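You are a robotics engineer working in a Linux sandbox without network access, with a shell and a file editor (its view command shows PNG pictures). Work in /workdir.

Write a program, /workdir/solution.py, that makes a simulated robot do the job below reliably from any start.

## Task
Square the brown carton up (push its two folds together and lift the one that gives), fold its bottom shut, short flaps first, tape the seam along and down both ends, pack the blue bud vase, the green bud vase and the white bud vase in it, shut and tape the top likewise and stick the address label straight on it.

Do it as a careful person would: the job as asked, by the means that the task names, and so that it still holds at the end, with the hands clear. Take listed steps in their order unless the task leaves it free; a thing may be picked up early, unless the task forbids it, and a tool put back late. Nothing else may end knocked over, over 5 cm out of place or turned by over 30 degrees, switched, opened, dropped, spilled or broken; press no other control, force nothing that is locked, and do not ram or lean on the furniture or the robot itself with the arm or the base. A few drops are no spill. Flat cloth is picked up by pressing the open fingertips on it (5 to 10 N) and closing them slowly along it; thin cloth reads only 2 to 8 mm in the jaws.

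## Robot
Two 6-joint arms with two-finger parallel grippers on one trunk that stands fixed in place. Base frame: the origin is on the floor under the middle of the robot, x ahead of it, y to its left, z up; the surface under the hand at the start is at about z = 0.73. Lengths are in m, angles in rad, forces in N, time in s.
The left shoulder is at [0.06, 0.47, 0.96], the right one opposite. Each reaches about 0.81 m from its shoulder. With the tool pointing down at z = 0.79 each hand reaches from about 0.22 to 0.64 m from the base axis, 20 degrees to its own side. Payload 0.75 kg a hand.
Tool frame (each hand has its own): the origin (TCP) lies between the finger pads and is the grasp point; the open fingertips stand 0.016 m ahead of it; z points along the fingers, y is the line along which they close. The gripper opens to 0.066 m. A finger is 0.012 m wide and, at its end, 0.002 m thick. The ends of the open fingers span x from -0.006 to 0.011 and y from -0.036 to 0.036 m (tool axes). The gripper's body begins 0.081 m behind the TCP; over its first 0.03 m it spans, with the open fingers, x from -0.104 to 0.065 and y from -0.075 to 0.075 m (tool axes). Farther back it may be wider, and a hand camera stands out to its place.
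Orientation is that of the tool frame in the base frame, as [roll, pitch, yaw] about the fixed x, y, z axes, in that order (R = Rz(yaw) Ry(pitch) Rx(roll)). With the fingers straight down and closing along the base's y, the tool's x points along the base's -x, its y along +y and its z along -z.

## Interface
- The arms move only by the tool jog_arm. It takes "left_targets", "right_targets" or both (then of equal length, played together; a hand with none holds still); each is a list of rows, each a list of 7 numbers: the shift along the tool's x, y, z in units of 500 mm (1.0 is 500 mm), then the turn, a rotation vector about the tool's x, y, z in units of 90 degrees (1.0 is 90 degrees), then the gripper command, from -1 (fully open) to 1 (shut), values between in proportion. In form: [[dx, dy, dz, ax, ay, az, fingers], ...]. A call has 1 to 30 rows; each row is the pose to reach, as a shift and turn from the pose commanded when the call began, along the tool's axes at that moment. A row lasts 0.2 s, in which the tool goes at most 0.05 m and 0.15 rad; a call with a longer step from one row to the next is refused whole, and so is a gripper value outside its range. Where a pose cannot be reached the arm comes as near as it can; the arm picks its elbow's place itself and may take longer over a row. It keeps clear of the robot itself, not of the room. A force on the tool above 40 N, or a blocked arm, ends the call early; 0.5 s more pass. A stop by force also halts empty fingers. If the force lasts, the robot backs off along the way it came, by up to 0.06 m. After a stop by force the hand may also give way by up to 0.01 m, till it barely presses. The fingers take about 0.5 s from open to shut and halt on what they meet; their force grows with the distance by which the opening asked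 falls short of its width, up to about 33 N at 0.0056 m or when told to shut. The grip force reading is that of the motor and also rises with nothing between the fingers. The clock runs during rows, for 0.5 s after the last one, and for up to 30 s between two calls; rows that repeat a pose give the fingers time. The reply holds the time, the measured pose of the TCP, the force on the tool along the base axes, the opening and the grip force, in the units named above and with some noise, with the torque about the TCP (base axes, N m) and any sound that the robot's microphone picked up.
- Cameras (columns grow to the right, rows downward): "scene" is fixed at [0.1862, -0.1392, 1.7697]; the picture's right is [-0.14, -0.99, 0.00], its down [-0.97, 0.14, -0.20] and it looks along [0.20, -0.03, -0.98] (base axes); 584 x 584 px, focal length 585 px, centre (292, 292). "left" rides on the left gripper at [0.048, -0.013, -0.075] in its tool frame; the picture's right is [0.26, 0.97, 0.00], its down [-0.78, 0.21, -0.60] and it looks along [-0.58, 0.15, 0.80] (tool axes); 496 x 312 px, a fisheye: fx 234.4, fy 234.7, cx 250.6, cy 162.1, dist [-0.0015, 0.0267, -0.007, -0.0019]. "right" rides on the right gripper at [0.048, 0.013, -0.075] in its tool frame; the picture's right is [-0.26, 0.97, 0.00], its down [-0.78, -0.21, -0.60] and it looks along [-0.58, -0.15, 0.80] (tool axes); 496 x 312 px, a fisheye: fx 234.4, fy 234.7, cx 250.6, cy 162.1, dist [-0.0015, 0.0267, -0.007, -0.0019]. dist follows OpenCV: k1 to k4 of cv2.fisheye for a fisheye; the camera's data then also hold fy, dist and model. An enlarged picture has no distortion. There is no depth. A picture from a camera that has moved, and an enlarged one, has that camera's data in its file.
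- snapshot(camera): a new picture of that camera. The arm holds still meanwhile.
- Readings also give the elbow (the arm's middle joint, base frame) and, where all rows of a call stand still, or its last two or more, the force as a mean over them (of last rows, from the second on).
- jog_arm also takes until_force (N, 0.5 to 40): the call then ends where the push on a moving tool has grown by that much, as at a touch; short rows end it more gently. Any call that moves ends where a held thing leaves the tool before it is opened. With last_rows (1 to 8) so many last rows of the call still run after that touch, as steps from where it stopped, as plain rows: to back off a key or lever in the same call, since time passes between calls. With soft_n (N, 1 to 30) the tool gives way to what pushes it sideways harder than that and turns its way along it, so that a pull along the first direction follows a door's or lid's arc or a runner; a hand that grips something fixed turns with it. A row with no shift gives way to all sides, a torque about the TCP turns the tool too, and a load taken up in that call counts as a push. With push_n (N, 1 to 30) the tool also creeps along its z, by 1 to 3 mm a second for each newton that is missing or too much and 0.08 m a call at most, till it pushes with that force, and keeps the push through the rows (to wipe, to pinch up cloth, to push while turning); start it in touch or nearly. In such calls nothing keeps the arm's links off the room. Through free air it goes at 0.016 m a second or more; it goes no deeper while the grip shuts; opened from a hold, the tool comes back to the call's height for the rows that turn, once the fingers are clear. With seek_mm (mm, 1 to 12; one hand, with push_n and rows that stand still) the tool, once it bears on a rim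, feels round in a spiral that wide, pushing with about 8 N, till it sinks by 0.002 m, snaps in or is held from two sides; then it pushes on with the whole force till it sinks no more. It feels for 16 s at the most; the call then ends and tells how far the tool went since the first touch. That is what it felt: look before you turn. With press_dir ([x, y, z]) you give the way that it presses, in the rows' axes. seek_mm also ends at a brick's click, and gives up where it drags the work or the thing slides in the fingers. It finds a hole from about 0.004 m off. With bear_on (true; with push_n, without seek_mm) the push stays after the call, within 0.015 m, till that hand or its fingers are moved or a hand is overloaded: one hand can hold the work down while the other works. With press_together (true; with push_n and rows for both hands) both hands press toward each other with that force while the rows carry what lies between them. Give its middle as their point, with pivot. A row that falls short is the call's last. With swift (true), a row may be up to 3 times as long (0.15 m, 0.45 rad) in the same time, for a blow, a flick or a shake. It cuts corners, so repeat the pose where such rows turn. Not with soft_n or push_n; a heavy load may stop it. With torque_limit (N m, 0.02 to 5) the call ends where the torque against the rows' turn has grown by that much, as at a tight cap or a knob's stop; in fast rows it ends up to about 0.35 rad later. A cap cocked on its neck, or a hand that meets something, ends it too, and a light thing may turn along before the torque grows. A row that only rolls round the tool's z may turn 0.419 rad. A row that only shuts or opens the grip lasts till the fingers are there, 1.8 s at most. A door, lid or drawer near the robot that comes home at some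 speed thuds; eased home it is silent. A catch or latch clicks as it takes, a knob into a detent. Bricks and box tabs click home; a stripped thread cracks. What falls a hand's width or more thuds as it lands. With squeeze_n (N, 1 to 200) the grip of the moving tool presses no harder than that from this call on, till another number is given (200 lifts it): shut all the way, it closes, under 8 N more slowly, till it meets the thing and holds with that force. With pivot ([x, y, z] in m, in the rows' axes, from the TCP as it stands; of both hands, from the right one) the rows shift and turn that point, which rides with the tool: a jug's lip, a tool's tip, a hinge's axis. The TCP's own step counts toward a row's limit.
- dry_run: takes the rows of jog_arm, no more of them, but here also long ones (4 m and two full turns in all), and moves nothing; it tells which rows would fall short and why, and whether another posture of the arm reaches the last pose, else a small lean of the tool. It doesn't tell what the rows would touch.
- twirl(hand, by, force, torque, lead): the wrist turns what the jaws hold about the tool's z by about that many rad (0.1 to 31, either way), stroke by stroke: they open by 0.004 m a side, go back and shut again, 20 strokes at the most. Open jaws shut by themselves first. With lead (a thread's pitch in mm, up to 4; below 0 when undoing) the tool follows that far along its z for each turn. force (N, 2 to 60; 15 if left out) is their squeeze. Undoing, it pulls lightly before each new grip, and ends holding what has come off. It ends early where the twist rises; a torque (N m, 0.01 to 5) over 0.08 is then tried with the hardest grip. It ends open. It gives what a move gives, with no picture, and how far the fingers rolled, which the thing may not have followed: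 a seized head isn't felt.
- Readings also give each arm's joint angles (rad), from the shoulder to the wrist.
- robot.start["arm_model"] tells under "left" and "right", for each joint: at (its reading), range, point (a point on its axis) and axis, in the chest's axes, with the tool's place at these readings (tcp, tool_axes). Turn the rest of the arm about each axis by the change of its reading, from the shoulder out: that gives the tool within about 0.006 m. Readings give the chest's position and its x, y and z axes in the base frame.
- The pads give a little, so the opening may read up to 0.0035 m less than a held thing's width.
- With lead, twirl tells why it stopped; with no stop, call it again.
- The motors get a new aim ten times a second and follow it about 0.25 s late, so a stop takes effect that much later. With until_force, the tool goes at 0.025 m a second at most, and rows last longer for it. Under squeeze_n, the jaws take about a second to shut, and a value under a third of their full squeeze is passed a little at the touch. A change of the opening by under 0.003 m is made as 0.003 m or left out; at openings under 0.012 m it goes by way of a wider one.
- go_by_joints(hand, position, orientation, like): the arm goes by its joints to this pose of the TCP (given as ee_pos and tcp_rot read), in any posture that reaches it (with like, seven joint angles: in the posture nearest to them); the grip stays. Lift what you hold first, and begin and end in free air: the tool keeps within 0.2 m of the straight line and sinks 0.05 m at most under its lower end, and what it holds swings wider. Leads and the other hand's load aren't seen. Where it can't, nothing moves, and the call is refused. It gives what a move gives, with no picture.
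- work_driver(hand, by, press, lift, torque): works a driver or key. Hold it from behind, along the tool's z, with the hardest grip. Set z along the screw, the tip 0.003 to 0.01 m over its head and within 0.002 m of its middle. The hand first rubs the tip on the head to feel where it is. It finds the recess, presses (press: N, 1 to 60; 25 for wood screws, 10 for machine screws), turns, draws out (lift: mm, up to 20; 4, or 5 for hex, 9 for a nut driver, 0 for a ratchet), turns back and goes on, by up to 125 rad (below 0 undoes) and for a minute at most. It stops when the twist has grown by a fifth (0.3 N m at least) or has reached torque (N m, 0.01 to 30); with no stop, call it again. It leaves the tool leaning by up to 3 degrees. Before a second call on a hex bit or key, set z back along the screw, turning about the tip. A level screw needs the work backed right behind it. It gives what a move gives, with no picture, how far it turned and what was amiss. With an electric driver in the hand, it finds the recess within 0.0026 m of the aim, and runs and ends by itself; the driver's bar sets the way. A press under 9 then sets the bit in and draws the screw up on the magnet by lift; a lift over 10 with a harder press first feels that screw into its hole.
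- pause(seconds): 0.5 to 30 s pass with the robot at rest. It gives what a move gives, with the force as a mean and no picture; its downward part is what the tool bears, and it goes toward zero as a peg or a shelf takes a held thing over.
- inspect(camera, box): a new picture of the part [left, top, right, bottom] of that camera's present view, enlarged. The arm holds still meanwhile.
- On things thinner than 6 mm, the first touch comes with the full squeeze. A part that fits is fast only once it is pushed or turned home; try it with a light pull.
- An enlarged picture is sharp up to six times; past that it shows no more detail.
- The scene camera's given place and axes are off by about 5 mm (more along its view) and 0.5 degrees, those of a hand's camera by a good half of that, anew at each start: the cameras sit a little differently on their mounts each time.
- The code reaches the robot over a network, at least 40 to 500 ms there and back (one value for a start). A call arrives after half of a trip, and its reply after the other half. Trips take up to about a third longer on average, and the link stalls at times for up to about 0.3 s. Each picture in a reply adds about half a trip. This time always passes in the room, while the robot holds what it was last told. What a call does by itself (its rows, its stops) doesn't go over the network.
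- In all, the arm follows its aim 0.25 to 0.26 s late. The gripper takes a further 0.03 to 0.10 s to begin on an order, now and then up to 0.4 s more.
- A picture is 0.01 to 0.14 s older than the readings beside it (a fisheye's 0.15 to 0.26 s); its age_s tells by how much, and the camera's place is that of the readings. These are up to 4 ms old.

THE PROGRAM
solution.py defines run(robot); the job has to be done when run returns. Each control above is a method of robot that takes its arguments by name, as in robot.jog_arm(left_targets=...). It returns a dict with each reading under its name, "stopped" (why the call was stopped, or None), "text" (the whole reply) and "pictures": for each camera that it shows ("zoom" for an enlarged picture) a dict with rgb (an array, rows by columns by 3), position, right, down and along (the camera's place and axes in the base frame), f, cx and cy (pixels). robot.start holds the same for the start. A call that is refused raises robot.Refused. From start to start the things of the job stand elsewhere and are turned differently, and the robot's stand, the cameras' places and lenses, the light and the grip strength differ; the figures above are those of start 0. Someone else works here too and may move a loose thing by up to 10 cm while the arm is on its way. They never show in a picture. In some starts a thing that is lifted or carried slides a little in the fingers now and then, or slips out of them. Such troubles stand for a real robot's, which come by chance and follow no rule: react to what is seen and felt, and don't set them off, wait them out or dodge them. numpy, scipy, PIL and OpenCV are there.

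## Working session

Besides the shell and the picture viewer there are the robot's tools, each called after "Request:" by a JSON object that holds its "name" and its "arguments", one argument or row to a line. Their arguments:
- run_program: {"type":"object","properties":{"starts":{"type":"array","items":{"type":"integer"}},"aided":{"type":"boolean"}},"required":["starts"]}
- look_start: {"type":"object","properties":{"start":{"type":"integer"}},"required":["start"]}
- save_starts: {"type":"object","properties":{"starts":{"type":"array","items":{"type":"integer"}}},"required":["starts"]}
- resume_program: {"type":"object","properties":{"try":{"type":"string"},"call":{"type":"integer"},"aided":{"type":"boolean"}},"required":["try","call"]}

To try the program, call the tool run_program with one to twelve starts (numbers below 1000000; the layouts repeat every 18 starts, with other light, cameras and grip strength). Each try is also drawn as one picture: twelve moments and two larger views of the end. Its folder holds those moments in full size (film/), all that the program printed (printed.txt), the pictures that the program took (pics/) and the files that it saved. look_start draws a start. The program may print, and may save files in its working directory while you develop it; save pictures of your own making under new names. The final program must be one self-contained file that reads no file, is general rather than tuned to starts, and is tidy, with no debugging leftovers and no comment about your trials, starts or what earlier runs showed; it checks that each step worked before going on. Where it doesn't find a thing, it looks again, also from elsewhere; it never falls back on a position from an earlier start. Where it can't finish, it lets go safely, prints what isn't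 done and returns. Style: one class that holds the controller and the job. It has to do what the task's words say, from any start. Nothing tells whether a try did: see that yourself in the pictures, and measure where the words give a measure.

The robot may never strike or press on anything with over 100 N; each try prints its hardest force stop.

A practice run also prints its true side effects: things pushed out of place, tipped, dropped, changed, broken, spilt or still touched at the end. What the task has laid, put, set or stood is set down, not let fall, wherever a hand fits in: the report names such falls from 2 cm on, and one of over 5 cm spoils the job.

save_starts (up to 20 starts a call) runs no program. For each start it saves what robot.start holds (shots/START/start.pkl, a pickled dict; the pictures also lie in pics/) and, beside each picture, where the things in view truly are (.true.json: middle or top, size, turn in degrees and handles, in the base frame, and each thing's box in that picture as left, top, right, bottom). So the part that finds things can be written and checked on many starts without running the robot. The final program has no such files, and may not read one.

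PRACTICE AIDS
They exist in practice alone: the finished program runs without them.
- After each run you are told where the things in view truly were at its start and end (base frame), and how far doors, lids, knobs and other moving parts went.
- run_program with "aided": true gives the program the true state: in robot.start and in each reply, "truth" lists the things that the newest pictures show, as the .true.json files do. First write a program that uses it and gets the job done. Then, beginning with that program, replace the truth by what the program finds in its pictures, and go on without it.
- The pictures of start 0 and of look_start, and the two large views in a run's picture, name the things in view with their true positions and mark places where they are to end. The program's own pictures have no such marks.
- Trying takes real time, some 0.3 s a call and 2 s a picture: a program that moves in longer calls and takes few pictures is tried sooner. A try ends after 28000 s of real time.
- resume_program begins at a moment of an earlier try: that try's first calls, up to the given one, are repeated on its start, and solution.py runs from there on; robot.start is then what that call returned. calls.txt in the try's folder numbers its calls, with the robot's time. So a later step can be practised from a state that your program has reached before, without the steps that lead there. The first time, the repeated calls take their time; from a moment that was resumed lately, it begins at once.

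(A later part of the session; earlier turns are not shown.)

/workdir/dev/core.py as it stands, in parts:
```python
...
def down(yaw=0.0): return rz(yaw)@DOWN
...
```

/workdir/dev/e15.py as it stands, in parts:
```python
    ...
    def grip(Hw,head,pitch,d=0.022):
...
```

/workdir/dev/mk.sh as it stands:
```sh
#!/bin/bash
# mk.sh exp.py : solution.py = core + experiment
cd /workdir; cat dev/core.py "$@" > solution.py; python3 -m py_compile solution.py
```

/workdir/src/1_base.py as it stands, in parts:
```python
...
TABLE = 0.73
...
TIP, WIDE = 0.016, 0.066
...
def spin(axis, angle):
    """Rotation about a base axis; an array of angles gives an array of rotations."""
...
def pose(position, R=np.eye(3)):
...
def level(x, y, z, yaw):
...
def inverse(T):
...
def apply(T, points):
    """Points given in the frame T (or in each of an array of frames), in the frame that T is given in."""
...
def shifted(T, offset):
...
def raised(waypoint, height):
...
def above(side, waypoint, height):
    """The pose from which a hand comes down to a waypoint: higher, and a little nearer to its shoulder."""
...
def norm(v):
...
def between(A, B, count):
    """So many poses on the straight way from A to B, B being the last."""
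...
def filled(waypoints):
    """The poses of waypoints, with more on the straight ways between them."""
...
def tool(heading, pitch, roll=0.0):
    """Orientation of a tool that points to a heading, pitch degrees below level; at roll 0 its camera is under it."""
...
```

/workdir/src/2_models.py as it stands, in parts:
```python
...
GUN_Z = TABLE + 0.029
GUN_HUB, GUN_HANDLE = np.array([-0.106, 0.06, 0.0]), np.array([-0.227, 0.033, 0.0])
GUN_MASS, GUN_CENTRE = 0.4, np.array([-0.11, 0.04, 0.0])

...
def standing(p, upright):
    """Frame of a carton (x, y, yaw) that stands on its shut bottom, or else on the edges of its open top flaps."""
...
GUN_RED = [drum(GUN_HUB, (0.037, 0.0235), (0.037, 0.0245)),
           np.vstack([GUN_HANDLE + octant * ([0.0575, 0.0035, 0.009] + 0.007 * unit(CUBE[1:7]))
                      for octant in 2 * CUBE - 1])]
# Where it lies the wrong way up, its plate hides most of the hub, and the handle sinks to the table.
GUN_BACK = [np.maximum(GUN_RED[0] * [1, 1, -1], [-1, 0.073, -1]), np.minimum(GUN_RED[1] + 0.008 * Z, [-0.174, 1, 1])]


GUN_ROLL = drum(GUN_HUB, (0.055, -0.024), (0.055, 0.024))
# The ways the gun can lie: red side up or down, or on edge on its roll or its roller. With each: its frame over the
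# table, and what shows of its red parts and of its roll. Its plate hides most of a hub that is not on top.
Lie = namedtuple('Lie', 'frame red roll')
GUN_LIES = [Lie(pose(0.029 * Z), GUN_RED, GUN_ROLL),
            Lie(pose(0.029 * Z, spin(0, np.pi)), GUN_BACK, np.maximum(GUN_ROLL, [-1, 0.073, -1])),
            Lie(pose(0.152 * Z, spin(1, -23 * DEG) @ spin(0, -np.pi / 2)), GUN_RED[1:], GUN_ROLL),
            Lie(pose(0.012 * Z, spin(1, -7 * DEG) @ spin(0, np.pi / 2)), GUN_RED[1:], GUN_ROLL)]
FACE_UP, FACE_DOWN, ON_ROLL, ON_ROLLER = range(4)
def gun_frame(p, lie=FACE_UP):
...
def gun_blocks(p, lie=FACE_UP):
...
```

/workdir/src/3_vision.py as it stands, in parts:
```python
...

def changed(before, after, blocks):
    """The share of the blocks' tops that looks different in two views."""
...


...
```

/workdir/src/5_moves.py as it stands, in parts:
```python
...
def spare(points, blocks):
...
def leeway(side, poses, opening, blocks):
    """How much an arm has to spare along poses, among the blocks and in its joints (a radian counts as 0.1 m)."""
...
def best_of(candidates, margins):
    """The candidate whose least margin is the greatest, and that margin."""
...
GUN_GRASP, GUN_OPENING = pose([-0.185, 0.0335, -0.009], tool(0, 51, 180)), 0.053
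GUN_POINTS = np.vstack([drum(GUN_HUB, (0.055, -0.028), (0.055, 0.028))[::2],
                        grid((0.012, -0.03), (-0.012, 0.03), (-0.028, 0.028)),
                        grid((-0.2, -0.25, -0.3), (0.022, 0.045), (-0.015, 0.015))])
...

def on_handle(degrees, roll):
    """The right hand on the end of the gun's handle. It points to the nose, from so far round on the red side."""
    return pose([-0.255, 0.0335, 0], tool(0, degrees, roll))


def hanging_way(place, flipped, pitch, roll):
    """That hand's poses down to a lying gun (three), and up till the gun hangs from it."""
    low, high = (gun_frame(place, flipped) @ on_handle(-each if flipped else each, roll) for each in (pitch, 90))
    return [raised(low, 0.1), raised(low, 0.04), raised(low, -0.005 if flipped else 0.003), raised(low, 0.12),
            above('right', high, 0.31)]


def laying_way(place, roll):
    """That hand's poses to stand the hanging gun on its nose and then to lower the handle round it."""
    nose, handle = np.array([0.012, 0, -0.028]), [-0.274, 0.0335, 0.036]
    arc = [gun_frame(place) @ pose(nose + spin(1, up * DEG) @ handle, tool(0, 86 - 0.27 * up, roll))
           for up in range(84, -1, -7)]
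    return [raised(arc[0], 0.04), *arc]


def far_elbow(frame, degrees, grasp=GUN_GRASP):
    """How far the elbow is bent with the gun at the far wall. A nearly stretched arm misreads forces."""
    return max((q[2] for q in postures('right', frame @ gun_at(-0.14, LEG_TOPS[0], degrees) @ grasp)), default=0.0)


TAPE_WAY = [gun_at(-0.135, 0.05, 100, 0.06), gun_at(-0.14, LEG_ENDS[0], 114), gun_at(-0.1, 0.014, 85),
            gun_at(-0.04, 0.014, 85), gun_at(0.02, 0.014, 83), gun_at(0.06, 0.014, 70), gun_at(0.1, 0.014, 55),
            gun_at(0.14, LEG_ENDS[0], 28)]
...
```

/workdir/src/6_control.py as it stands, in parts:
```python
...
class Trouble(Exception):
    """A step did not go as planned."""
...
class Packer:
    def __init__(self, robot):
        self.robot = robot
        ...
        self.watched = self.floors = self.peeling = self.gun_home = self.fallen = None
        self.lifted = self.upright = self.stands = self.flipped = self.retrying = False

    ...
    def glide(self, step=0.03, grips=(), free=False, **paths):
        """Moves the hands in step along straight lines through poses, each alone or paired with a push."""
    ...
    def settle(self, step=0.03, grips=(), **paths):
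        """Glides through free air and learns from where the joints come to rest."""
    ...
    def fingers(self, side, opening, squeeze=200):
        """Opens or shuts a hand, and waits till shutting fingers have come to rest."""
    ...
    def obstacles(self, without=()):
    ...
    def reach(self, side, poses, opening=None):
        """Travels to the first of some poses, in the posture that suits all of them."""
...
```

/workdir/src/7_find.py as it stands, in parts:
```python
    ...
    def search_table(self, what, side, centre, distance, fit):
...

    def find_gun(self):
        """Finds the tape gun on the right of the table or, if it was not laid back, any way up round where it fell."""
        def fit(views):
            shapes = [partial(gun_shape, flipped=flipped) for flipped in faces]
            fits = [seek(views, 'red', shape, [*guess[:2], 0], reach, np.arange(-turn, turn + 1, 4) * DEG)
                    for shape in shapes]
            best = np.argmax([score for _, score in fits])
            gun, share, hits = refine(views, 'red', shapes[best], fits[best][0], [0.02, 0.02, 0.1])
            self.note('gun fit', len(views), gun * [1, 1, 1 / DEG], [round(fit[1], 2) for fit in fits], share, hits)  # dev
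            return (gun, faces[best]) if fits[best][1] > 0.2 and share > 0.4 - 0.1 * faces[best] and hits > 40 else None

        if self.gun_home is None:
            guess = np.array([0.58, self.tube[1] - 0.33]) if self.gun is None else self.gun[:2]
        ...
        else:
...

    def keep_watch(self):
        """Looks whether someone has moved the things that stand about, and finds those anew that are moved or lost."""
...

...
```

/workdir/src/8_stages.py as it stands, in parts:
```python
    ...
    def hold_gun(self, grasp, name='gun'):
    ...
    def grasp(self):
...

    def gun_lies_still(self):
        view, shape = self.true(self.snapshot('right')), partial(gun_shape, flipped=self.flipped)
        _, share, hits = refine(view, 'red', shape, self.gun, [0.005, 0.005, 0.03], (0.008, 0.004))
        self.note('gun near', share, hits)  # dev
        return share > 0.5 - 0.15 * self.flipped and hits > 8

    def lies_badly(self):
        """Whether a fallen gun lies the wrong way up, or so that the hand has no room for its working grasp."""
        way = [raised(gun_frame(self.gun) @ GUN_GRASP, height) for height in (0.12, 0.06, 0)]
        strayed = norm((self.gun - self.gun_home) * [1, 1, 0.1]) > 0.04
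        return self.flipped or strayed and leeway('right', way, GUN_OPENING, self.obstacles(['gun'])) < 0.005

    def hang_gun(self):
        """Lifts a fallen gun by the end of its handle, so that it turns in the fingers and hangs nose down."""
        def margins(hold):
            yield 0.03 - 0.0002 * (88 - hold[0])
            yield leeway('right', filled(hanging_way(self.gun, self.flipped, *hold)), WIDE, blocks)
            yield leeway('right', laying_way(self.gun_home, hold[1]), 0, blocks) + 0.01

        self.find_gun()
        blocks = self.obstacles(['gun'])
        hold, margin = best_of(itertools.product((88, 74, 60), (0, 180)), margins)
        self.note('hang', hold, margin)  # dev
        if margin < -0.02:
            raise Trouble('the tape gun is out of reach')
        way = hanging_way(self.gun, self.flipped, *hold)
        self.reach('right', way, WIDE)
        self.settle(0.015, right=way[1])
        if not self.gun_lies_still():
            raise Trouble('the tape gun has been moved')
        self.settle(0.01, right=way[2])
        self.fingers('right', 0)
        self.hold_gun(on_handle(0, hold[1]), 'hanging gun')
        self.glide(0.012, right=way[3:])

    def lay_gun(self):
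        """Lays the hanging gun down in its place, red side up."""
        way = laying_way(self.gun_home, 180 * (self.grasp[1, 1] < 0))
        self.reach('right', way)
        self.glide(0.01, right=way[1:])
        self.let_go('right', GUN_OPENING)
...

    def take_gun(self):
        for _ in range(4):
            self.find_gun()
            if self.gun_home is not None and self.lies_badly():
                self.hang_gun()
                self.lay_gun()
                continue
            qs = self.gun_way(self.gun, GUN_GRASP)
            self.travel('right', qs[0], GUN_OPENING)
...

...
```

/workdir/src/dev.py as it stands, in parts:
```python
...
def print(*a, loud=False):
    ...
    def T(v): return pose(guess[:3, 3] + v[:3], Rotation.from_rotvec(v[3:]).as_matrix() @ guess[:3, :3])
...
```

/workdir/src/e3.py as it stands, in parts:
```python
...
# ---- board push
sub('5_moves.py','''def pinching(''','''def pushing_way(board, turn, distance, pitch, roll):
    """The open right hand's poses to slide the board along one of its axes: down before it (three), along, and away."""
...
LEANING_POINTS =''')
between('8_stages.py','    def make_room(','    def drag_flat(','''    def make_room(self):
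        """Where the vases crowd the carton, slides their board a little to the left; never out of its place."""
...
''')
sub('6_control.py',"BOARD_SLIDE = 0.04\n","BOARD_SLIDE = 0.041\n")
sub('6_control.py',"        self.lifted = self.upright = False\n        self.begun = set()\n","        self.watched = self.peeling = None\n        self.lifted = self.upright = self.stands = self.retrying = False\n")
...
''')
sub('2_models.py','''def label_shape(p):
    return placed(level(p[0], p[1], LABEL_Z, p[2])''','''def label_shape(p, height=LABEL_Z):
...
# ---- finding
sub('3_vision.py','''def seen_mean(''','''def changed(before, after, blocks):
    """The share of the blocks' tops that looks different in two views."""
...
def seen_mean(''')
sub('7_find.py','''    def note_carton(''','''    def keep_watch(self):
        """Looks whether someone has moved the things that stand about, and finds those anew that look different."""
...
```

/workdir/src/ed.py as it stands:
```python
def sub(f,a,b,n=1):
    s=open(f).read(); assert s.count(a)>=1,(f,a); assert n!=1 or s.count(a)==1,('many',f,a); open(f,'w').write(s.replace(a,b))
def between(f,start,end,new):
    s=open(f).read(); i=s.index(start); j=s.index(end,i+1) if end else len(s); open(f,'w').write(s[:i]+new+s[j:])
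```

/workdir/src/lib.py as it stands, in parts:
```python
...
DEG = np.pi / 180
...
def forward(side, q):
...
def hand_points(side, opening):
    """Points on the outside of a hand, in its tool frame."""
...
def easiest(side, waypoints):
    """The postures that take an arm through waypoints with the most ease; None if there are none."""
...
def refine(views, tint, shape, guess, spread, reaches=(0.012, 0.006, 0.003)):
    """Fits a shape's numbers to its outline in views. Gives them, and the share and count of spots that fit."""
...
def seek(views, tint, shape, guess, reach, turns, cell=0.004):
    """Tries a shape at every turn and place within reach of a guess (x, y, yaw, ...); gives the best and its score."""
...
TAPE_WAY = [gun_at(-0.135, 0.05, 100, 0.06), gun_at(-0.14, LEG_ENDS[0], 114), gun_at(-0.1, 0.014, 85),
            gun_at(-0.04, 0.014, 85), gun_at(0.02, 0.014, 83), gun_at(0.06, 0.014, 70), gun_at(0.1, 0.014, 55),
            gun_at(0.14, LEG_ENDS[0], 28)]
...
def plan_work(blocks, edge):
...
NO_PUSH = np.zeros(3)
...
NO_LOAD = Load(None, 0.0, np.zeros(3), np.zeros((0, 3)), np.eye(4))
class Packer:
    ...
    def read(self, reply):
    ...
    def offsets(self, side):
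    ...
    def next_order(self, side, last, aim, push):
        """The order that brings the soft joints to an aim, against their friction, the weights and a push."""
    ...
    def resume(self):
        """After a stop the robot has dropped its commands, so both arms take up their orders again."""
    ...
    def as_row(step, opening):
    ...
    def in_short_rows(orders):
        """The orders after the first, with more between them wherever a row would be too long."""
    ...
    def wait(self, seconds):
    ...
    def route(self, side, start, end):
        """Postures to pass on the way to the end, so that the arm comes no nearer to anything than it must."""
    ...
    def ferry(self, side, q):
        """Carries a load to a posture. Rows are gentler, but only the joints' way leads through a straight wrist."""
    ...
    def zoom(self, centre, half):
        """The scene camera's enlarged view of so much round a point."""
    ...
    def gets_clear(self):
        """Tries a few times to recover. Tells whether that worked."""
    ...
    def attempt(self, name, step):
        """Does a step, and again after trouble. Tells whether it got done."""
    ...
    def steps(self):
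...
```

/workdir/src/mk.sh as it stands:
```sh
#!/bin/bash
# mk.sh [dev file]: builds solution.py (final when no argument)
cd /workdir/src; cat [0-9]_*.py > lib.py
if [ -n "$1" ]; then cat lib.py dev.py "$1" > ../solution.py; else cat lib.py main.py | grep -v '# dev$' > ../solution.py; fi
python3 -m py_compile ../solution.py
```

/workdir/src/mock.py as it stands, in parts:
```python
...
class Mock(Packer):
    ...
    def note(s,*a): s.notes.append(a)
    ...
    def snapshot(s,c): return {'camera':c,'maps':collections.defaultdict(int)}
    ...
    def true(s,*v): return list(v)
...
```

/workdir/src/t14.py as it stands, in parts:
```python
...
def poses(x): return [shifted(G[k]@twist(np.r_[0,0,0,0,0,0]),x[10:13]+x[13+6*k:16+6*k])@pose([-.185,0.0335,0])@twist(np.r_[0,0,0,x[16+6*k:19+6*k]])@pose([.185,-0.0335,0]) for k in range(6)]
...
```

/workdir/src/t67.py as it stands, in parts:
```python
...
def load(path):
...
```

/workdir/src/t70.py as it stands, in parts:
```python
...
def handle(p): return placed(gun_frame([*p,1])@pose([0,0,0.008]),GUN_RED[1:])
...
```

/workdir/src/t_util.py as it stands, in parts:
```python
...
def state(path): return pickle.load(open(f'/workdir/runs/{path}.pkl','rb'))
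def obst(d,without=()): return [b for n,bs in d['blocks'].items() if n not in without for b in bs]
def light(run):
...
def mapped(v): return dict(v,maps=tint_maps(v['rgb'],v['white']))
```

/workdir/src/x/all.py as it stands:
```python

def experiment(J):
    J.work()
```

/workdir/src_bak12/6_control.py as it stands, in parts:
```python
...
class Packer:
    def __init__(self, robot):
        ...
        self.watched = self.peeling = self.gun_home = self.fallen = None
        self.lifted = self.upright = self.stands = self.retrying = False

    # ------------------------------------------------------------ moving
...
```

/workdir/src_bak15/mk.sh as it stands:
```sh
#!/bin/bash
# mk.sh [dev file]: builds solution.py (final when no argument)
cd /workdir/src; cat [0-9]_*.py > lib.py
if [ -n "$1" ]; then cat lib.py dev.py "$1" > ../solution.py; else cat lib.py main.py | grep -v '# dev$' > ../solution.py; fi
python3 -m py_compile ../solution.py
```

```bash
cd /workdir/src; ./mk.sh x/all.py; cat > t74.py <<'EOF'
from t_util import *
def hyp(views,guess):
    out=[]
    for lie,yaw in itertools.product(range(4),(0,np.pi)):
        p,red=seek(views,'red',partial(gun_shape,lie=lie),[*guess,yaw],0.4,np.arange(-90,90,4)*DEG)
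        roll=seek(views,'brown',partial(roll_shape,lie=lie),p,0.008,[0])[1]
        out.append((red+roll,red,roll,lie,p))
    out.sort(key=lambda o:-o[0]); return out
for run,lo,hi,g in (('155_start4076',1126,1300,(0.4,-0.53)),('146_start4048',0,9999,(0.45,-0.53))):
    V,D=light(run); V=[v for v in V if lo<=v['call']<=hi]
    for a,b in zip(V,V[1:]):
        if a['camera']=='scene' and b['camera']=='right':
            views=[mapped(a),mapped(b)]; t=time.process_time(); o=hyp(views,g); t=time.process_time()-t
            p,share,hits=refine(views,'red',partial(gun_shape,lie=o[0][3]),o[0][4],[0.02,0.02,0.1])
            print(b['call'],' | '.join(f"L{x[3]} {x[4][2]/DEG:.0f} {x[1]:.2f}+{x[2]:.2f}" for x in o[:4]),'=>',p*[1,1,1/DEG],round(share,2),hits,'%.1fs'%t)
EOF
OMP_NUM_THREADS=1 python3 t74.py
```

```text
1131 L3 10 0.48+0.41 | L2 14 0.39+0.25 | L3 182 0.46+0.05 | L1 6 0.31+0.10 => [ 0.584 -0.552  9.82 ] 0.87 52 3.5s
1135 L3 10 0.38+0.29 | L1 6 0.25+0.16 | L3 178 0.39+0.01 | L2 26 0.32+0.02 => [ 0.584 -0.552 10.364] 0.7 42 3.2s
1154 L3 10 0.28+0.55 | L2 2 0.25+0.50 | L3 186 0.28+0.01 | L0 2 0.14+0.14 => [ 0.514 -0.494 10.413] 0.68 36 3.3s
1182 L3 10 0.34+0.49 | L1 2 0.24+0.19 | L2 18 0.31+0.10 | L3 182 0.35+0.01 => [ 0.515 -0.5    9.156] 0.82 45 3.6s
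1193 L3 10 0.51+0.28 | L2 14 0.41+0.14 | L3 178 0.52+0.02 | L2 174 0.40+0.01 => [ 0.513 -0.502  8.712] 0.78 64 3.5s
1197 L3 6 0.35+0.44 | L3 178 0.35+0.00 | L2 22 0.27+0.05 | L1 182 0.24+-0.00 => [ 0.514 -0.505  7.878] 0.56 46 3.5s
1213 L3 10 0.43+0.50 | L2 14 0.39+0.19 | L3 182 0.43+0.05 | L2 178 0.35+0.05 => [ 0.515 -0.501  8.706] 0.84 70 3.6s
1223 L3 6 0.42+0.50 | L2 2 0.28+0.23 | L1 14 0.29+0.18 | L3 190 0.36+0.02 => [ 0.516 -0.505  7.669] 0.68 56 3.2s
1238 L3 6 0.58+0.52 | L2 14 0.48+0.20 | L3 182 0.58+0.06 | L2 174 0.42+0.05 => [ 0.514 -0.505  7.747] 0.92 76 3.3s
1242 L3 6 0.35+0.52 | L2 14 0.27+0.21 | L3 182 0.33+0.02 | L1 2 0.20+0.09 => [ 0.515 -0.508  7.206] 0.64 53 3.4s
1265 L0 14 0.55+0.66 | L0 266 0.41+0.66 | L3 18 0.27+0.23 | L3 194 0.29+-0.00 => [ 0.5   -0.505 12.858] 0.91 122 3.4s
1269 L0 10 0.64+0.70 | L0 178 0.41+0.69 | L2 22 0.35+0.31 | L3 22 0.34+0.28 => [ 0.5   -0.506 12.52 ] 0.94 153 3.4s
1288 L0 6 0.58+0.66 | L0 178 0.42+0.67 | L3 10 0.30+0.22 | L2 194 0.36+0.09 => [ 0.561 -0.534  6.547] 0.88 138 3.4s
139 L1 2 0.45+0.34 | L3 10 0.44+0.09 | L2 26 0.40+0.10 | L3 178 0.43+0.05 => [ 0.593 -0.458  2.886] 0.66 88 3.4s
145 L1 2 0.45+0.35 | L2 26 0.45+0.10 | L3 10 0.46+0.08 | L3 178 0.46+0.04 => [ 0.593 -0.458  2.961] 0.61 86 3.3s
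149 L1 2 0.40+0.31 | L2 26 0.39+0.08 | L3 6 0.39+0.07 | L3 178 0.41+0.00 => [ 0.594 -0.456  3.585] 0.52 74 3.4s
172 L0 2 0.65+0.70 | L0 266 0.42+0.71 | L2 22 0.44+0.48 | L3 10 0.45+0.22 => [ 0.592 -0.526  3.18 ] 0.83 146 3.3s
198 L0 6 0.64+0.70 | L0 266 0.39+0.70 | L2 30 0.46+0.47 | L3 14 0.54+0.22 => [ 0.596 -0.512  7.318] 0.91 157 3.2s
202 L0 6 0.54+0.65 | L0 266 0.39+0.65 | L3 14 0.35+0.19 | L1 202 0.28+0.16 => [ 0.596 -0.512  7.362] 0.77 134 3.3s
230 L1 234 0.65+0.72 | L2 210 0.55+0.33 | L3 62 0.61+-0.03 | L3 226 0.60+-0.04 => [  0.391  -0.708 232.131] 0.77 109 3.3s
236 L1 234 0.63+0.73 | L2 210 0.58+0.34 | L3 62 0.61+-0.06 | L3 230 0.61+-0.09 => [  0.39   -0.707 231.77 ] 0.84 118 3.4s
240 L1 234 0.53+0.47 | L2 210 0.55+0.24 | L3 230 0.58+-0.05 | L3 62 0.58+-0.06 => [  0.391  -0.708 232.083] 0.66 93 3.4s
261 L0 6 0.67+0.70 | L0 182 0.40+0.69 | L2 26 0.39+0.42 | L3 14 0.41+0.22 => [ 0.585 -0.517  6.839] 0.91 139 3.7s
287 L0 6 0.64+0.69 | L0 266 0.39+0.69 | L2 26 0.46+0.45 | L3 14 0.55+0.22 => [ 0.601 -0.512  7.254] 0.9 155 3.6s
291 L0 6 0.52+0.64 | L0 258 0.39+0.64 | L3 14 0.30+0.19 | L1 210 0.27+0.15 => [ 0.601 -0.512  7.438] 0.74 128 2.6s
321 L0 170 0.67+0.63 | L0 86 0.40+0.64 | L3 166 0.55+0.22 | L3 -6 0.57+0.04 => [  0.3    -0.545 169.546] 0.79 136 2.5s
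327 L0 170 0.66+0.68 | L0 86 0.42+0.68 | L3 162 0.52+0.26 | L2 154 0.42+0.16 => [  0.299  -0.545 169.653] 0.79 136 2.5s
331 L0 170 0.45+0.48 | L3 162 0.46+0.14 | L2 2 0.49+-0.04 | L3 -10 0.47+-0.02 => [  0.298  -0.548 170.276] 0.55 95 2.5s
353 L0 6 0.51+0.75 | L0 266 0.31+0.74 | L2 26 0.30+0.49 | L3 10 0.34+0.23 => [ 0.593 -0.519  6.413] 0.8 138 2.5s
379 L0 6 0.66+0.69 | L0 266 0.39+0.70 | L2 26 0.46+0.46 | L3 14 0.53+0.21 => [ 0.605 -0.51   7.628] 0.89 150 2.6s
383 L0 6 0.53+0.64 | L0 262 0.39+0.65 | L3 14 0.31+0.18 | L1 210 0.27+0.14 => [ 0.605 -0.51   7.746] 0.74 129 2.5s
411 L1 98 0.37+0.48 | L3 102 0.30+0.08 | L2 102 0.34+0.03 | L3 -66 0.28+0.02 => [ 0.385 -0.431 99.922] 0.41 58 2.5s
417 L1 98 0.38+0.46 | L0 78 0.20+0.35 | L2 110 0.37+0.05 | L3 102 0.32+0.07 => [  0.383  -0.432 100.457] 0.4 56 2.5s
```

```bash
cd /workdir/src; python3 - <<'EOF'
from ed import *
sub('2_models.py','''GUN_BACK = [np.maximum(GUN_RED[0] * [1, 1, -1], [-1, 0.073, -1]), np.minimum(GUN_RED[1] + 0.008 * Z, [-0.174, 1, 1])]


GUN_ROLL''','''GUN_BACK = [np.maximum(GUN_RED[0] * [1, 1, -1], [-1, 0.073, -1]), np.minimum(GUN_RED[1] + 0.008 * Z, [-0.174, 1, 1])]
GUN_ROLL''')
sub('2_models.py','''# table, and what shows of its red parts and of its roll. Its plate hides most of a hub that is not on top.''','''# table, and what shows of its red parts and of its roll.''')
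sub('3_vision.py','''def changed(before''','''def seek_gun(views, guess, reach, fallen):
    """Finds the tape gun by its red parts and its roll; a fallen one in any lie. Gives its place and lie, or None."""
    turns, fits = np.arange(-88, 89, 4) * DEG, []
    for lie, yaw in itertools.product(range(len(GUN_LIES)), (0, np.pi)) if fallen else [(FACE_UP, 0)]:
        place, red = seek(views, 'red', partial(gun_shape, lie=lie), [*guess[:2], yaw], reach, turns)
        roll = seek(views, 'brown', partial(roll_shape, lie=lie), place, 0.008, [0])[1]
        fits.append((red, roll, place, lie))
    red, roll, place, lie = max(fits, key=lambda fit: fit[0] + fit[1])
    place, share, hits = refine(views, 'red', partial(gun_shape, lie=lie), place, [0.02, 0.02, 0.1])
    print('   gun fit', len(views), lie, place * [1, 1, 1 / DEG], np.round([red, roll, share], 2), hits)  # dev
    return (place, lie) if red > 0.2 and roll > 0.2 * fallen and share > 0.4 - 0.1 * (lie == FACE_DOWN) and hits > 40 else None


def changed(before''')
between('7_find.py','    def find_gun(self):','    def keep_watch','''    def find_gun(self):
        """Finds the tape gun on the right of the table or, if it was not laid back, any way up round where it fell."""
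        if self.gun_home is None:
            guess = np.array([0.58, self.tube[1] - 0.33]) if self.gun is None else self.gun[:2]
            centre, fit = guess + [-0.15, 0.03], partial(seek_gun, guess=guess, reach=0.22, fallen=False)
        else:
            centre, fit = self.fallen, partial(seek_gun, guess=self.fallen, reach=0.4, fallen=True)
        self.gun, self.lie = self.search_table('the tape gun', 'right', [*centre[:2], GUN_Z], 0.36, fit)
        self.blocks['gun'] = gun_blocks(self.gun, self.lie)
        self.fallen = apply(gun_frame(self.gun, self.lie), (GUN_HUB + GUN_HANDLE) / 2)

''')
sub('6_control.py','''self.stands = self.flipped = self.retrying = False''','''self.stands = self.retrying = False
        self.lie = FACE_UP''')
between('5_moves.py','def on_handle(','def laying_way','''def on_handle(degrees, roll):
    """The right hand on the end of the gun's handle. It points to the nose, from so far round on the red side."""
    return pose(HANDLE_END, tool(0, degrees, roll))


def tipping(place, degrees):
    """The motion of a gun that stands on edge, as it tips so far to its right."""
    edge = level(*place[:2], TABLE, place[2]) @ pose(-0.022 * np.sign(degrees) * Y)
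    return edge @ pose(0 * Z, spin(0, degrees * DEG)) @ inverse(edge)


def tipping_way(place, lie, sense, pitch, roll):
    """That hand's poses down to such a gun (three), and on till the gun is past its balance."""
    x, y, z = apply(gun_frame(place, lie), HANDLE_END)
    hand = pose([x, y, max(z, TABLE + 0.023)], tool(place[2], pitch, roll))
    return [raised(hand, 0.1), raised(hand, 0.04), *(tipping(place, sense * each) @ hand for each in range(0, 46, 9))]


def hanging_way(place, lie, pitch, roll):
    """That hand's poses down to a lying gun (three), and up till the gun hangs from it."""
    flipped = lie == FACE_DOWN
    low, high = (gun_frame(place, lie) @ on_handle(-each if flipped else each, roll) for each in (pitch, 90))
    return [raised(low, 0.1), raised(low, 0.04), raised(low, -0.005 if flipped else 0.003), raised(low, 0.12),
            above('right', high, 0.31)]


''')
sub('2_models.py','''GUN_MASS, GUN_CENTRE''','''HANDLE_END = np.array([-0.255, 0.0335, 0.0])
GUN_MASS, GUN_CENTRE''')
between('8_stages.py','    def gun_lies_still','    def lay_gun','''    def gun_lies_still(self):
        view, shape = self.true(self.snapshot('right')), partial(gun_shape, lie=self.lie)
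        _, share, hits = refine(view, 'red', shape, self.gun, [0.005, 0.005, 0.03], (0.008, 0.004))
        self.note('gun near', share, hits)  # dev
        return share > (0.5 if self.lie == FACE_UP else 0.35) and hits > 8

    def lies_badly(self):
        """Whether a fallen gun lies the wrong way up, or so that the hand has no room for its working grasp."""
        way = [raised(gun_frame(self.gun) @ GUN_GRASP, height) for height in (0.12, 0.06, 0)]
        strayed = norm((self.gun - self.gun_home) * [1, 1, 0.1]) > 0.04
        return self.lie != FACE_UP or strayed and leeway('right', way, GUN_OPENING, self.obstacles(['gun'])) < 0.005

    def seize_handle(self, way, margin):
        """Shuts the right hand on the end of a fallen gun's handle, at the third pose of a way."""
        if margin < -0.02:
            raise Trouble('the tape gun is out of reach')
        self.reach('right', way, WIDE)
        self.settle(0.015, right=way[1])
        if not self.gun_lies_still():
            raise Trouble('the tape gun has been moved')
        self.settle(0.01, right=way[2])
        self.fingers('right', 0)

    def tip_gun(self):
        """Eases a gun that stands on edge over to a side where there is room; red side up, if it can."""
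        def margins(hold):
            frame = tipping(self.gun, 90 * hold[0]) @ gun_frame(self.gun, self.lie)
            yield 0.03 - 0.0002 * abs(hold[1] - 66) - 0.015 * (frame[2, 2] < 0)
            yield min(spare(apply(frame, GUN_POINTS), blocks) + 0.01, apply(frame, GUN_CENTRE)[0] - self.edge - 0.02)
            yield leeway('right', tipping_way(self.gun, self.lie, *hold), WIDE, blocks)

        blocks = self.obstacles(['gun'])
        hold, margin = best_of(itertools.product((1, -1), (66, 52, 80, 92), (0, 180)), margins)
        self.note('tip', hold, margin)  # dev
        way = tipping_way(self.gun, self.lie, *hold)
        self.seize_handle(way, margin)
        self.glide(0.005, right=way[3:])
        self.glide(0.003, {'right': 0.055}, right=raised(way[-1], 0.008))
        self.glide(0.015, right=shifted(way[-1], 0.05 * Z - 0.06 * way[-1][:3, 2]))
        self.blocks['gun'] = [(tipping(self.gun, 90 * hold[0]) @ T, half) for T, half in self.blocks['gun']]

    def hang_gun(self):
        """Lifts a fallen gun by the end of its handle, so that it turns in the fingers and hangs nose down."""
        def margins(hold):
            yield 0.03 - 0.0002 * (88 - hold[0])
            yield leeway('right', filled(hanging_way(self.gun, self.lie, *hold)), WIDE, blocks)
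            yield leeway('right', laying_way(self.gun_home, hold[1]), 0, blocks) + 0.01

        blocks = self.obstacles(['gun'])
        hold, margin = best_of(itertools.product((88, 74, 60), (0, 180)), margins)
        self.note('hang', hold, margin)  # dev
        way = hanging_way(self.gun, self.lie, *hold)
        self.seize_handle(way, margin)
        self.hold_gun(on_handle(0, hold[1]), 'hanging gun')
        self.glide(0.012, right=way[3:])

''')
sub('8_stages.py','''    def take_gun(self):
        for _ in range(4):
            self.find_gun()
            if self.gun_home is not None and self.lies_badly():
                self.hang_gun()
                self.lay_gun()
                continue
''','''    def right_gun(self):
        """Looks once more at a gun that lies badly, and brings it a step nearer to how it should lie."""
        self.find_gun()
        if self.lie in (ON_ROLL, ON_ROLLER):
            self.tip_gun()
        else:
            self.hang_gun()
            self.lay_gun()

    def take_gun(self):
        for _ in range(5):
            self.find_gun()
            if self.gun_home is not None and self.lies_badly():
                self.right_gun()
                continue
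''')
EOF
python3 wrap.py; grep -n "flipped\|self.edge =" [0-9]_*.py | cut -c1-160; grep -n -A6 "def lift_off" 8_stages.py; grep -n -A14 "^def block_distance" 1_base.py 5_moves.py | cut -d- -f3-; grep -n "gun\|Gun" mock.py | head; ls x; cat x/g*.py 2>/dev/null | head -40
```

```text
manual 193     return (place, lie) if red > 0.2 and roll > 0.2 * fallen and share > 0.4 - 0.1 * (lie == FACE_DOWN) and hits > 40 else None
1_base.py:269:    flipped = np.ptp(np.sign(qs[:, 4])) > 0
1_base.py:271:               -0.1 if flipped else np.abs(qs[:, 4]).min() - 0.08)
5_moves.py:313:    flipped = lie == FACE_DOWN
5_moves.py:314:    low, high = (gun_frame(place, lie) @ on_handle(-each if flipped else each, roll) for each in (pitch, 90))
5_moves.py:315:    return [raised(low, 0.1), raised(low, 0.04), raised(low, -0.005 if flipped else 0.003), raised(low, 0.12),
6_control.py:33:        self.tube = self.box = self.board = self.board_home = self.label = self.gun = self.edge = self.site = None
8_stages.py:12:        self.edge = min(np.vstack(flat_shape(self.tube[:3]) + board_shape(self.board))[:, 0].min(), 0.295)
165:    def lift_off(self, *sides, height=0.07):
166-        self.glide(**{side: shifted(self.goal(side), height * Z) for side in sides or SIDES})
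167-
168-    def spread_flaps(self):
169-        """Bends the long flaps outward, since the short ones cannot pass them where they lean in."""
170-        leans = {'left': self.box[4 + BACK] / DEG, 'right': self.box[4 + FRONT] / DEG}
171-        frame = self.bring({side: [spreading(side, leans[side] + 18), spreading(side, -28)] for side in SIDES},
1_base.py:241:def block_distance(block, points):
    """Distance of points from a block (pose, half sizes, or radius and half height); negative inside it."""
    local = (points - block[0][:3, 3]) @ block[0][:3, :3]
    if len(block[1]) == 2:
        local = np.stack([norm(local[..., :2]), local[..., 2]], axis=-1)
    over = np.abs(local) - block[1]
    return norm(np.maximum(over, 0)) + np.minimum(over.max(axis=-1), 0)


def follow(side, q, poses):
    """Postures for a row of poses, each the nearest to the one before; None if a pose is out of reach."""
    found = []
    for T in poses:
        options = postures(side, T)
        if not options:
14:        l=L[seed]; return dict(flat=l['flat'].copy(),board=l['board'].copy(),label=l['label'].copy(),gun=l['gun'].copy(),vases={c:f.copy() for c,f in l['vases'].items()})
18:        flat,board,label,gun=j(l['flat'],15),j(l['board'],180),j(l['label'],10),j(l['gun'],10)
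20:        if spare(F,board_blocks(board)+feeder_blocks(label)+gun_blocks(gun))<0.015 or spare(B,feeder_blocks(label))<0.008: continue
21:        if not(0.32<board[0]<0.43 and -0.03<board[1]<0.2 and 0.36<flat[0]<0.51 and -128*DEG<flat[2]<-44*DEG and 0.47<label[0]<0.61 and -22*DEG<label[2]<33*DEG and -20*DEG<gun[2]<25*DEG and .5<gun[0]<.66 and -.74<gun[1]<-.43): continue
22:        return dict(flat=flat,board=board,label=label,gun=gun,vases={c:apply(level(*board[:2],BOARD_TOP,board[2]),[*p,0]) for c,p in PAT.items()})
51:                if name=='gun' and('_gun' in w and side=='right'): continue
93:    return np.array({'wood':M.W['board'],'navy':M.W['label'],'paper':M.W['label'],'red':M.W['gun']}.get(tint,guess),float),0.9
108:LIM=dict(wall=0.02,arms=-0.03,limit=0.02,wrist=0.1,elbow=0.25,body=0.028,easel=0.005,vase=0.004,feeder=0.002,gun=0.002,board=-0.001,carton=-0.012)
all.py
d1.py
flaps.py
g1.py
g2.py
g3.py
l1.py
l2.py
label.py
leaf.py
llib.py
open.py
pack.py
q1.py
r1.py
r2.py
r3.py
short.py
square.py
survey.py
tape.py
tape2.py
top.py
turn1.py
v1.py
v2.py
v3.py
v4.py
v5.py
w1.py
w10.py
w11.py
w12.py
w13.py
w14.py
w15.py
w16.py
w2.py
w3.py
w4.py
w5.py
w6.py
w7.py
w8.py
w9.py
wlib.py
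STATE='136_start4048/m1'
LOUD=0
def gun(J,tag):
    J.zoom(np.array([0.45,-0.5,0.8]),0.3)
    for t in J.robot.things:
        if t['name']=='red tape gun':
            r=J.robot.last
            print(tag,np.round(t['centre'],3),'h',np.round(t['handles'][0],3),'tilt',t['tilt'],'yaw',t['yaw'],t['foot_top_z'],'tcp',J.at('right')[:3,3],'open',J.opening['right'],np.round(r['right_force']),loud=True)
def cycle(J,place,roll,lay_roll,squeeze):
    way=hanging_way(place,88,roll)
    J.reach('right',way,GUN_OPENING)
    J.settle(0.015,right=way[1]); J.snapshot('right'); J.settle(0.01,right=way[2])
    J.fingers('right',0,squeeze); gun(J,'shut')
    J.hold('right','hanging gun',0.4,[-0.11,0.04,0],GUN_POINTS,on_handle(0,roll))
    J.glide(0.012,right=way[3]); gun(J,'half'); J.snapshot('right')
    J.glide(0.012,right=way[4]); gun(J,'hang'); J.snapshot('right')
    way=laying_way(J.gun,lay_roll)
    J.reach('right',way); gun(J,'ready'); J.snapshot('right')
    J.glide(0.012,right=way[1:4]); gun(J,'50')
    J.glide(0.012,right=way[4:]); gun(J,'down'); J.snapshot('right')
    J.let_go('right',GUN_OPENING); J.lift_off('right',height=0.1); gun(J,'laid')
def experiment(J):
    print(J.gun,loud=True); gun(J,'start')
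    cycle(J,[*J.gun,0],0,180,15)
    J.tag='flipped'
    for v in J.tour('right',[*(J.gun[:2]-[0.13,0.02]),GUN_Z],0.36,5,(60,72,85)): pass
    J.park(); gun(J,'parked')
    J.mark('flipped')
STATE='144_start4048/flipped'
def gun(J,tag):
    J.zoom(np.array([0.45,-0.5,0.8]),0.3)
    for t in J.robot.things:
        if t['name']=='red tape gun':
            r=J.robot.last
            print(tag,np.round(t['centre'],3),'h',np.round(t['handles'][0],3),'tilt',t['tilt'],'yaw',t['yaw'],'tcp',J.at('right')[:3,3],'open',J.opening['right'],np.round(r['right_force']),loud=True)
def drop_at(J,place,flip):
    """test only: moves the gun to an odd place"""
    J.find_gun(); home=J.gun_home; J.gun_home=J.gun_home if home is not None else J.gun
    J.hang_gun(); roll=180*((J.grasp[1,1]<0)!=flip)
    way=laying_way(place,roll); print('leeway',leeway('right',way,0,J.obstacles(['gun','carton'])),loud=True)
```

```bash
cd /workdir/src; python3 - <<'EOF'
from ed import *
sub('3_vision.py','''    return (place, lie) if red > 0.2 and roll > 0.2 * fallen and share > 0.4 - 0.1 * (lie == FACE_DOWN) and hits > 40 else None''','''    found = red > 0.2 and (roll > 0.2 or not fallen) and share > (0.3 if lie == FACE_DOWN else 0.4) and hits > 40
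    return (place, lie) if found else None''')
EOF
cat > x/g4.py <<'EOF'
def gun(J,tag):
    J.snapshot('scene'); J.zoom(np.array([0.45,-0.5,0.8]),0.3)
    g=[t for t in J.robot.things if t['name']=='red tape gun']
    print(tag,*[(np.round(t['centre'],3).tolist(),'tilt',t['tilt'],'yaw',t['yaw']) for t in g],'call',J.robot.calls,loud=True)
def drop(J,part):
    J.take_gun()
    frame=standing(J.site,True)
    qs=easiest('right',[frame@T@J.grasp for T in TAPE_WAY]); end=qs[0]
    start=J.order['right'].aim+J.offsets('right'); st=[start]+J.route('right',start,end)
    way=np.vstack([np.linspace(a,b,2+int(np.abs(b-a).max()/0.09))[1:] for a,b in zip(st,st[1:])])
    k=max(1,int(part*(len(way)-1)))
    if k>2: J.ferry('right',way[k-2])
    orders=[J.order['right']]
    for q in way[max(k-1,0):k+3]: orders.append(J.next_order('right',orders[-1],q-J.offsets('right'),NO_PUSH))
    rows=J.in_short_rows({'right':orders})['right']
    J.fallen=apply(forward('right',way[k]),J.load['right'].centre); print('drop at',J.fallen,'part',round(part,2),loud=True)
    J.load['right']=NO_LOAD; J.grip['right']=0.04
    J.read(J.robot.jog_arm(right_targets=[J.as_row(inverse(orders[0].sent)@o.sent,0.04 if i>0 else 0) for i,o in enumerate(rows[:30])])); J.order['right']=rows[:30][-1]; J.resume()
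    J.wait(2); J.gets_clear()
def experiment(J):
    J.attempt(*J.steps()[0]); J.site=plan_work(J.obstacles(['carton']),J.edge)[0]
    r=np.random.default_rng(int(J.tube[0]*1e5)); gun(J,'home')
    for k in range(4):
        try: drop(J,r.uniform(0.05,0.9))
        except Trouble as e: print('drop trouble',e,loud=True); J.gets_clear()
        gun(J,'fell'); ok=J.attempt(*J.steps()[14]); gun(J,'back %s'%ok)
        if not ok: break
EOF
python3 wrap.py; ./mk.sh x/all.py; cat > t75.py <<'EOF'
from t_util import *
d=state('155_start4076/m14'); blocks=obst(d,['gun'])
for place in ([0.584,-0.552,10*DEG],[0.514,-0.505,8*DEG],[0.3,-0.5,170*DEG],[0.45,-0.4,90*DEG],[0.45,-0.7,-90*DEG],[0.55,-0.6,-40*DEG]):
  for lie in (2,3):
    place=np.array(place)
    def margins(hold):
        frame = tipping(place, 90 * hold[0]) @ gun_frame(place, lie)
        yield 0.03 - 0.0002 * abs(hold[1] - 66) - 0.015 * (frame[2, 2] < 0)
        yield min(spare(apply(frame, GUN_POINTS), blocks) + 0.01, apply(frame, GUN_CENTRE)[0] - d['edge'] - 0.02)
        yield leeway('right', tipping_way(place, lie, *hold), WIDE, blocks)
    hold,m=best_of(itertools.product((1, -1), (66, 52, 80, 92), (0, 180)), margins)
    way=tipping_way(place,lie,*hold); fr=tipping(place, 90 * hold[0]) @ gun_frame(place, lie)
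    print(place,lie,hold,round(m,3),'up',fr[2,2].round(2),fr[:3,3],'lowest',min(apply(T,hand_points('right',0.033))[:,2].min() for T in way).round(3), 'gun gap', min(spare(apply(T,hand_points('right',0.066)),gun_blocks(place,lie)[::2]) for T in way[:3]).round(3))
EOF
python3 t75.py; ./mk.sh x/g4.py
```

```text
[ 0.584 -0.552  0.175] 2 (-1, 52, 0) 0.012 up -1.0 [ 0.554 -0.381  0.752] lowest 0.736 gun gap 0.081
[ 0.584 -0.552  0.175] 3 (-1, 92, 0) 0.025 up 1.0 [ 0.578 -0.519  0.752] lowest 0.737 gun gap 0.006
[ 0.514 -0.505  0.14 ] 2 (1, 92, 0) 0.025 up 1.0 [ 0.538 -0.677  0.752] lowest 0.737 gun gap 0.01
[ 0.514 -0.505  0.14 ] 3 (1, 92, 180) 0.01 up -1.0 [ 0.519 -0.539  0.752] lowest 0.737 gun gap 0.027
[ 0.3   -0.5    2.967] 2 (1, 92, 180) 0.017 up 1.0 [ 0.33  -0.329  0.752] lowest 0.737 gun gap 0.031
[ 0.3   -0.5    2.967] 3 (-1, 92, 180) 0.019 up 1.0 [ 0.294 -0.533  0.752] lowest 0.737 gun gap 0.027
[ 0.45  -0.4    1.571] 2 (-1, 66, 0) 0.015 up -1.0 [ 0.276 -0.4    0.752] lowest 0.736 gun gap 0.074
[ 0.45  -0.4    1.571] 3 (-1, 66, 0) 0.026 up 1.0 [ 0.416 -0.4    0.752] lowest 0.736 gun gap 0.069
[ 0.45  -0.7   -1.571] 2 (1, 66, 0) 0.03 up 1.0 [ 0.276 -0.7    0.752] lowest 0.736 gun gap 0.074
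[ 0.45  -0.7   -1.571] 3 (1, 66, 0) 0.015 up -1.0 [ 0.416 -0.7    0.752] lowest 0.736 gun gap 0.069
[ 0.55  -0.6   -0.698] 2 (1, 92, 0) 0.025 up 1.0 [ 0.438 -0.733  0.752] lowest 0.737 gun gap 0.01
[ 0.55  -0.6   -0.698] 3 (-1, 92, 0) 0.021 up 1.0 [ 0.572 -0.574  0.752] lowest 0.737 gun gap 0.006
```

```bash
cd /workdir/src; python3 - <<'EOF'
from ed import *
sub('8_stages.py','''            yield leeway('right', tipping_way(self.gun, self.lie, *hold), WIDE, blocks)
''','''            poses = tipping_way(self.gun, self.lie, *hold)
            yield spare(apply(poses[2], hand_points('right', WIDE)), self.blocks['gun'][::2])
            yield leeway('right', poses, WIDE, blocks)
''')
EOF
./mk.sh x/g4.py
```

```text
(no output)
```

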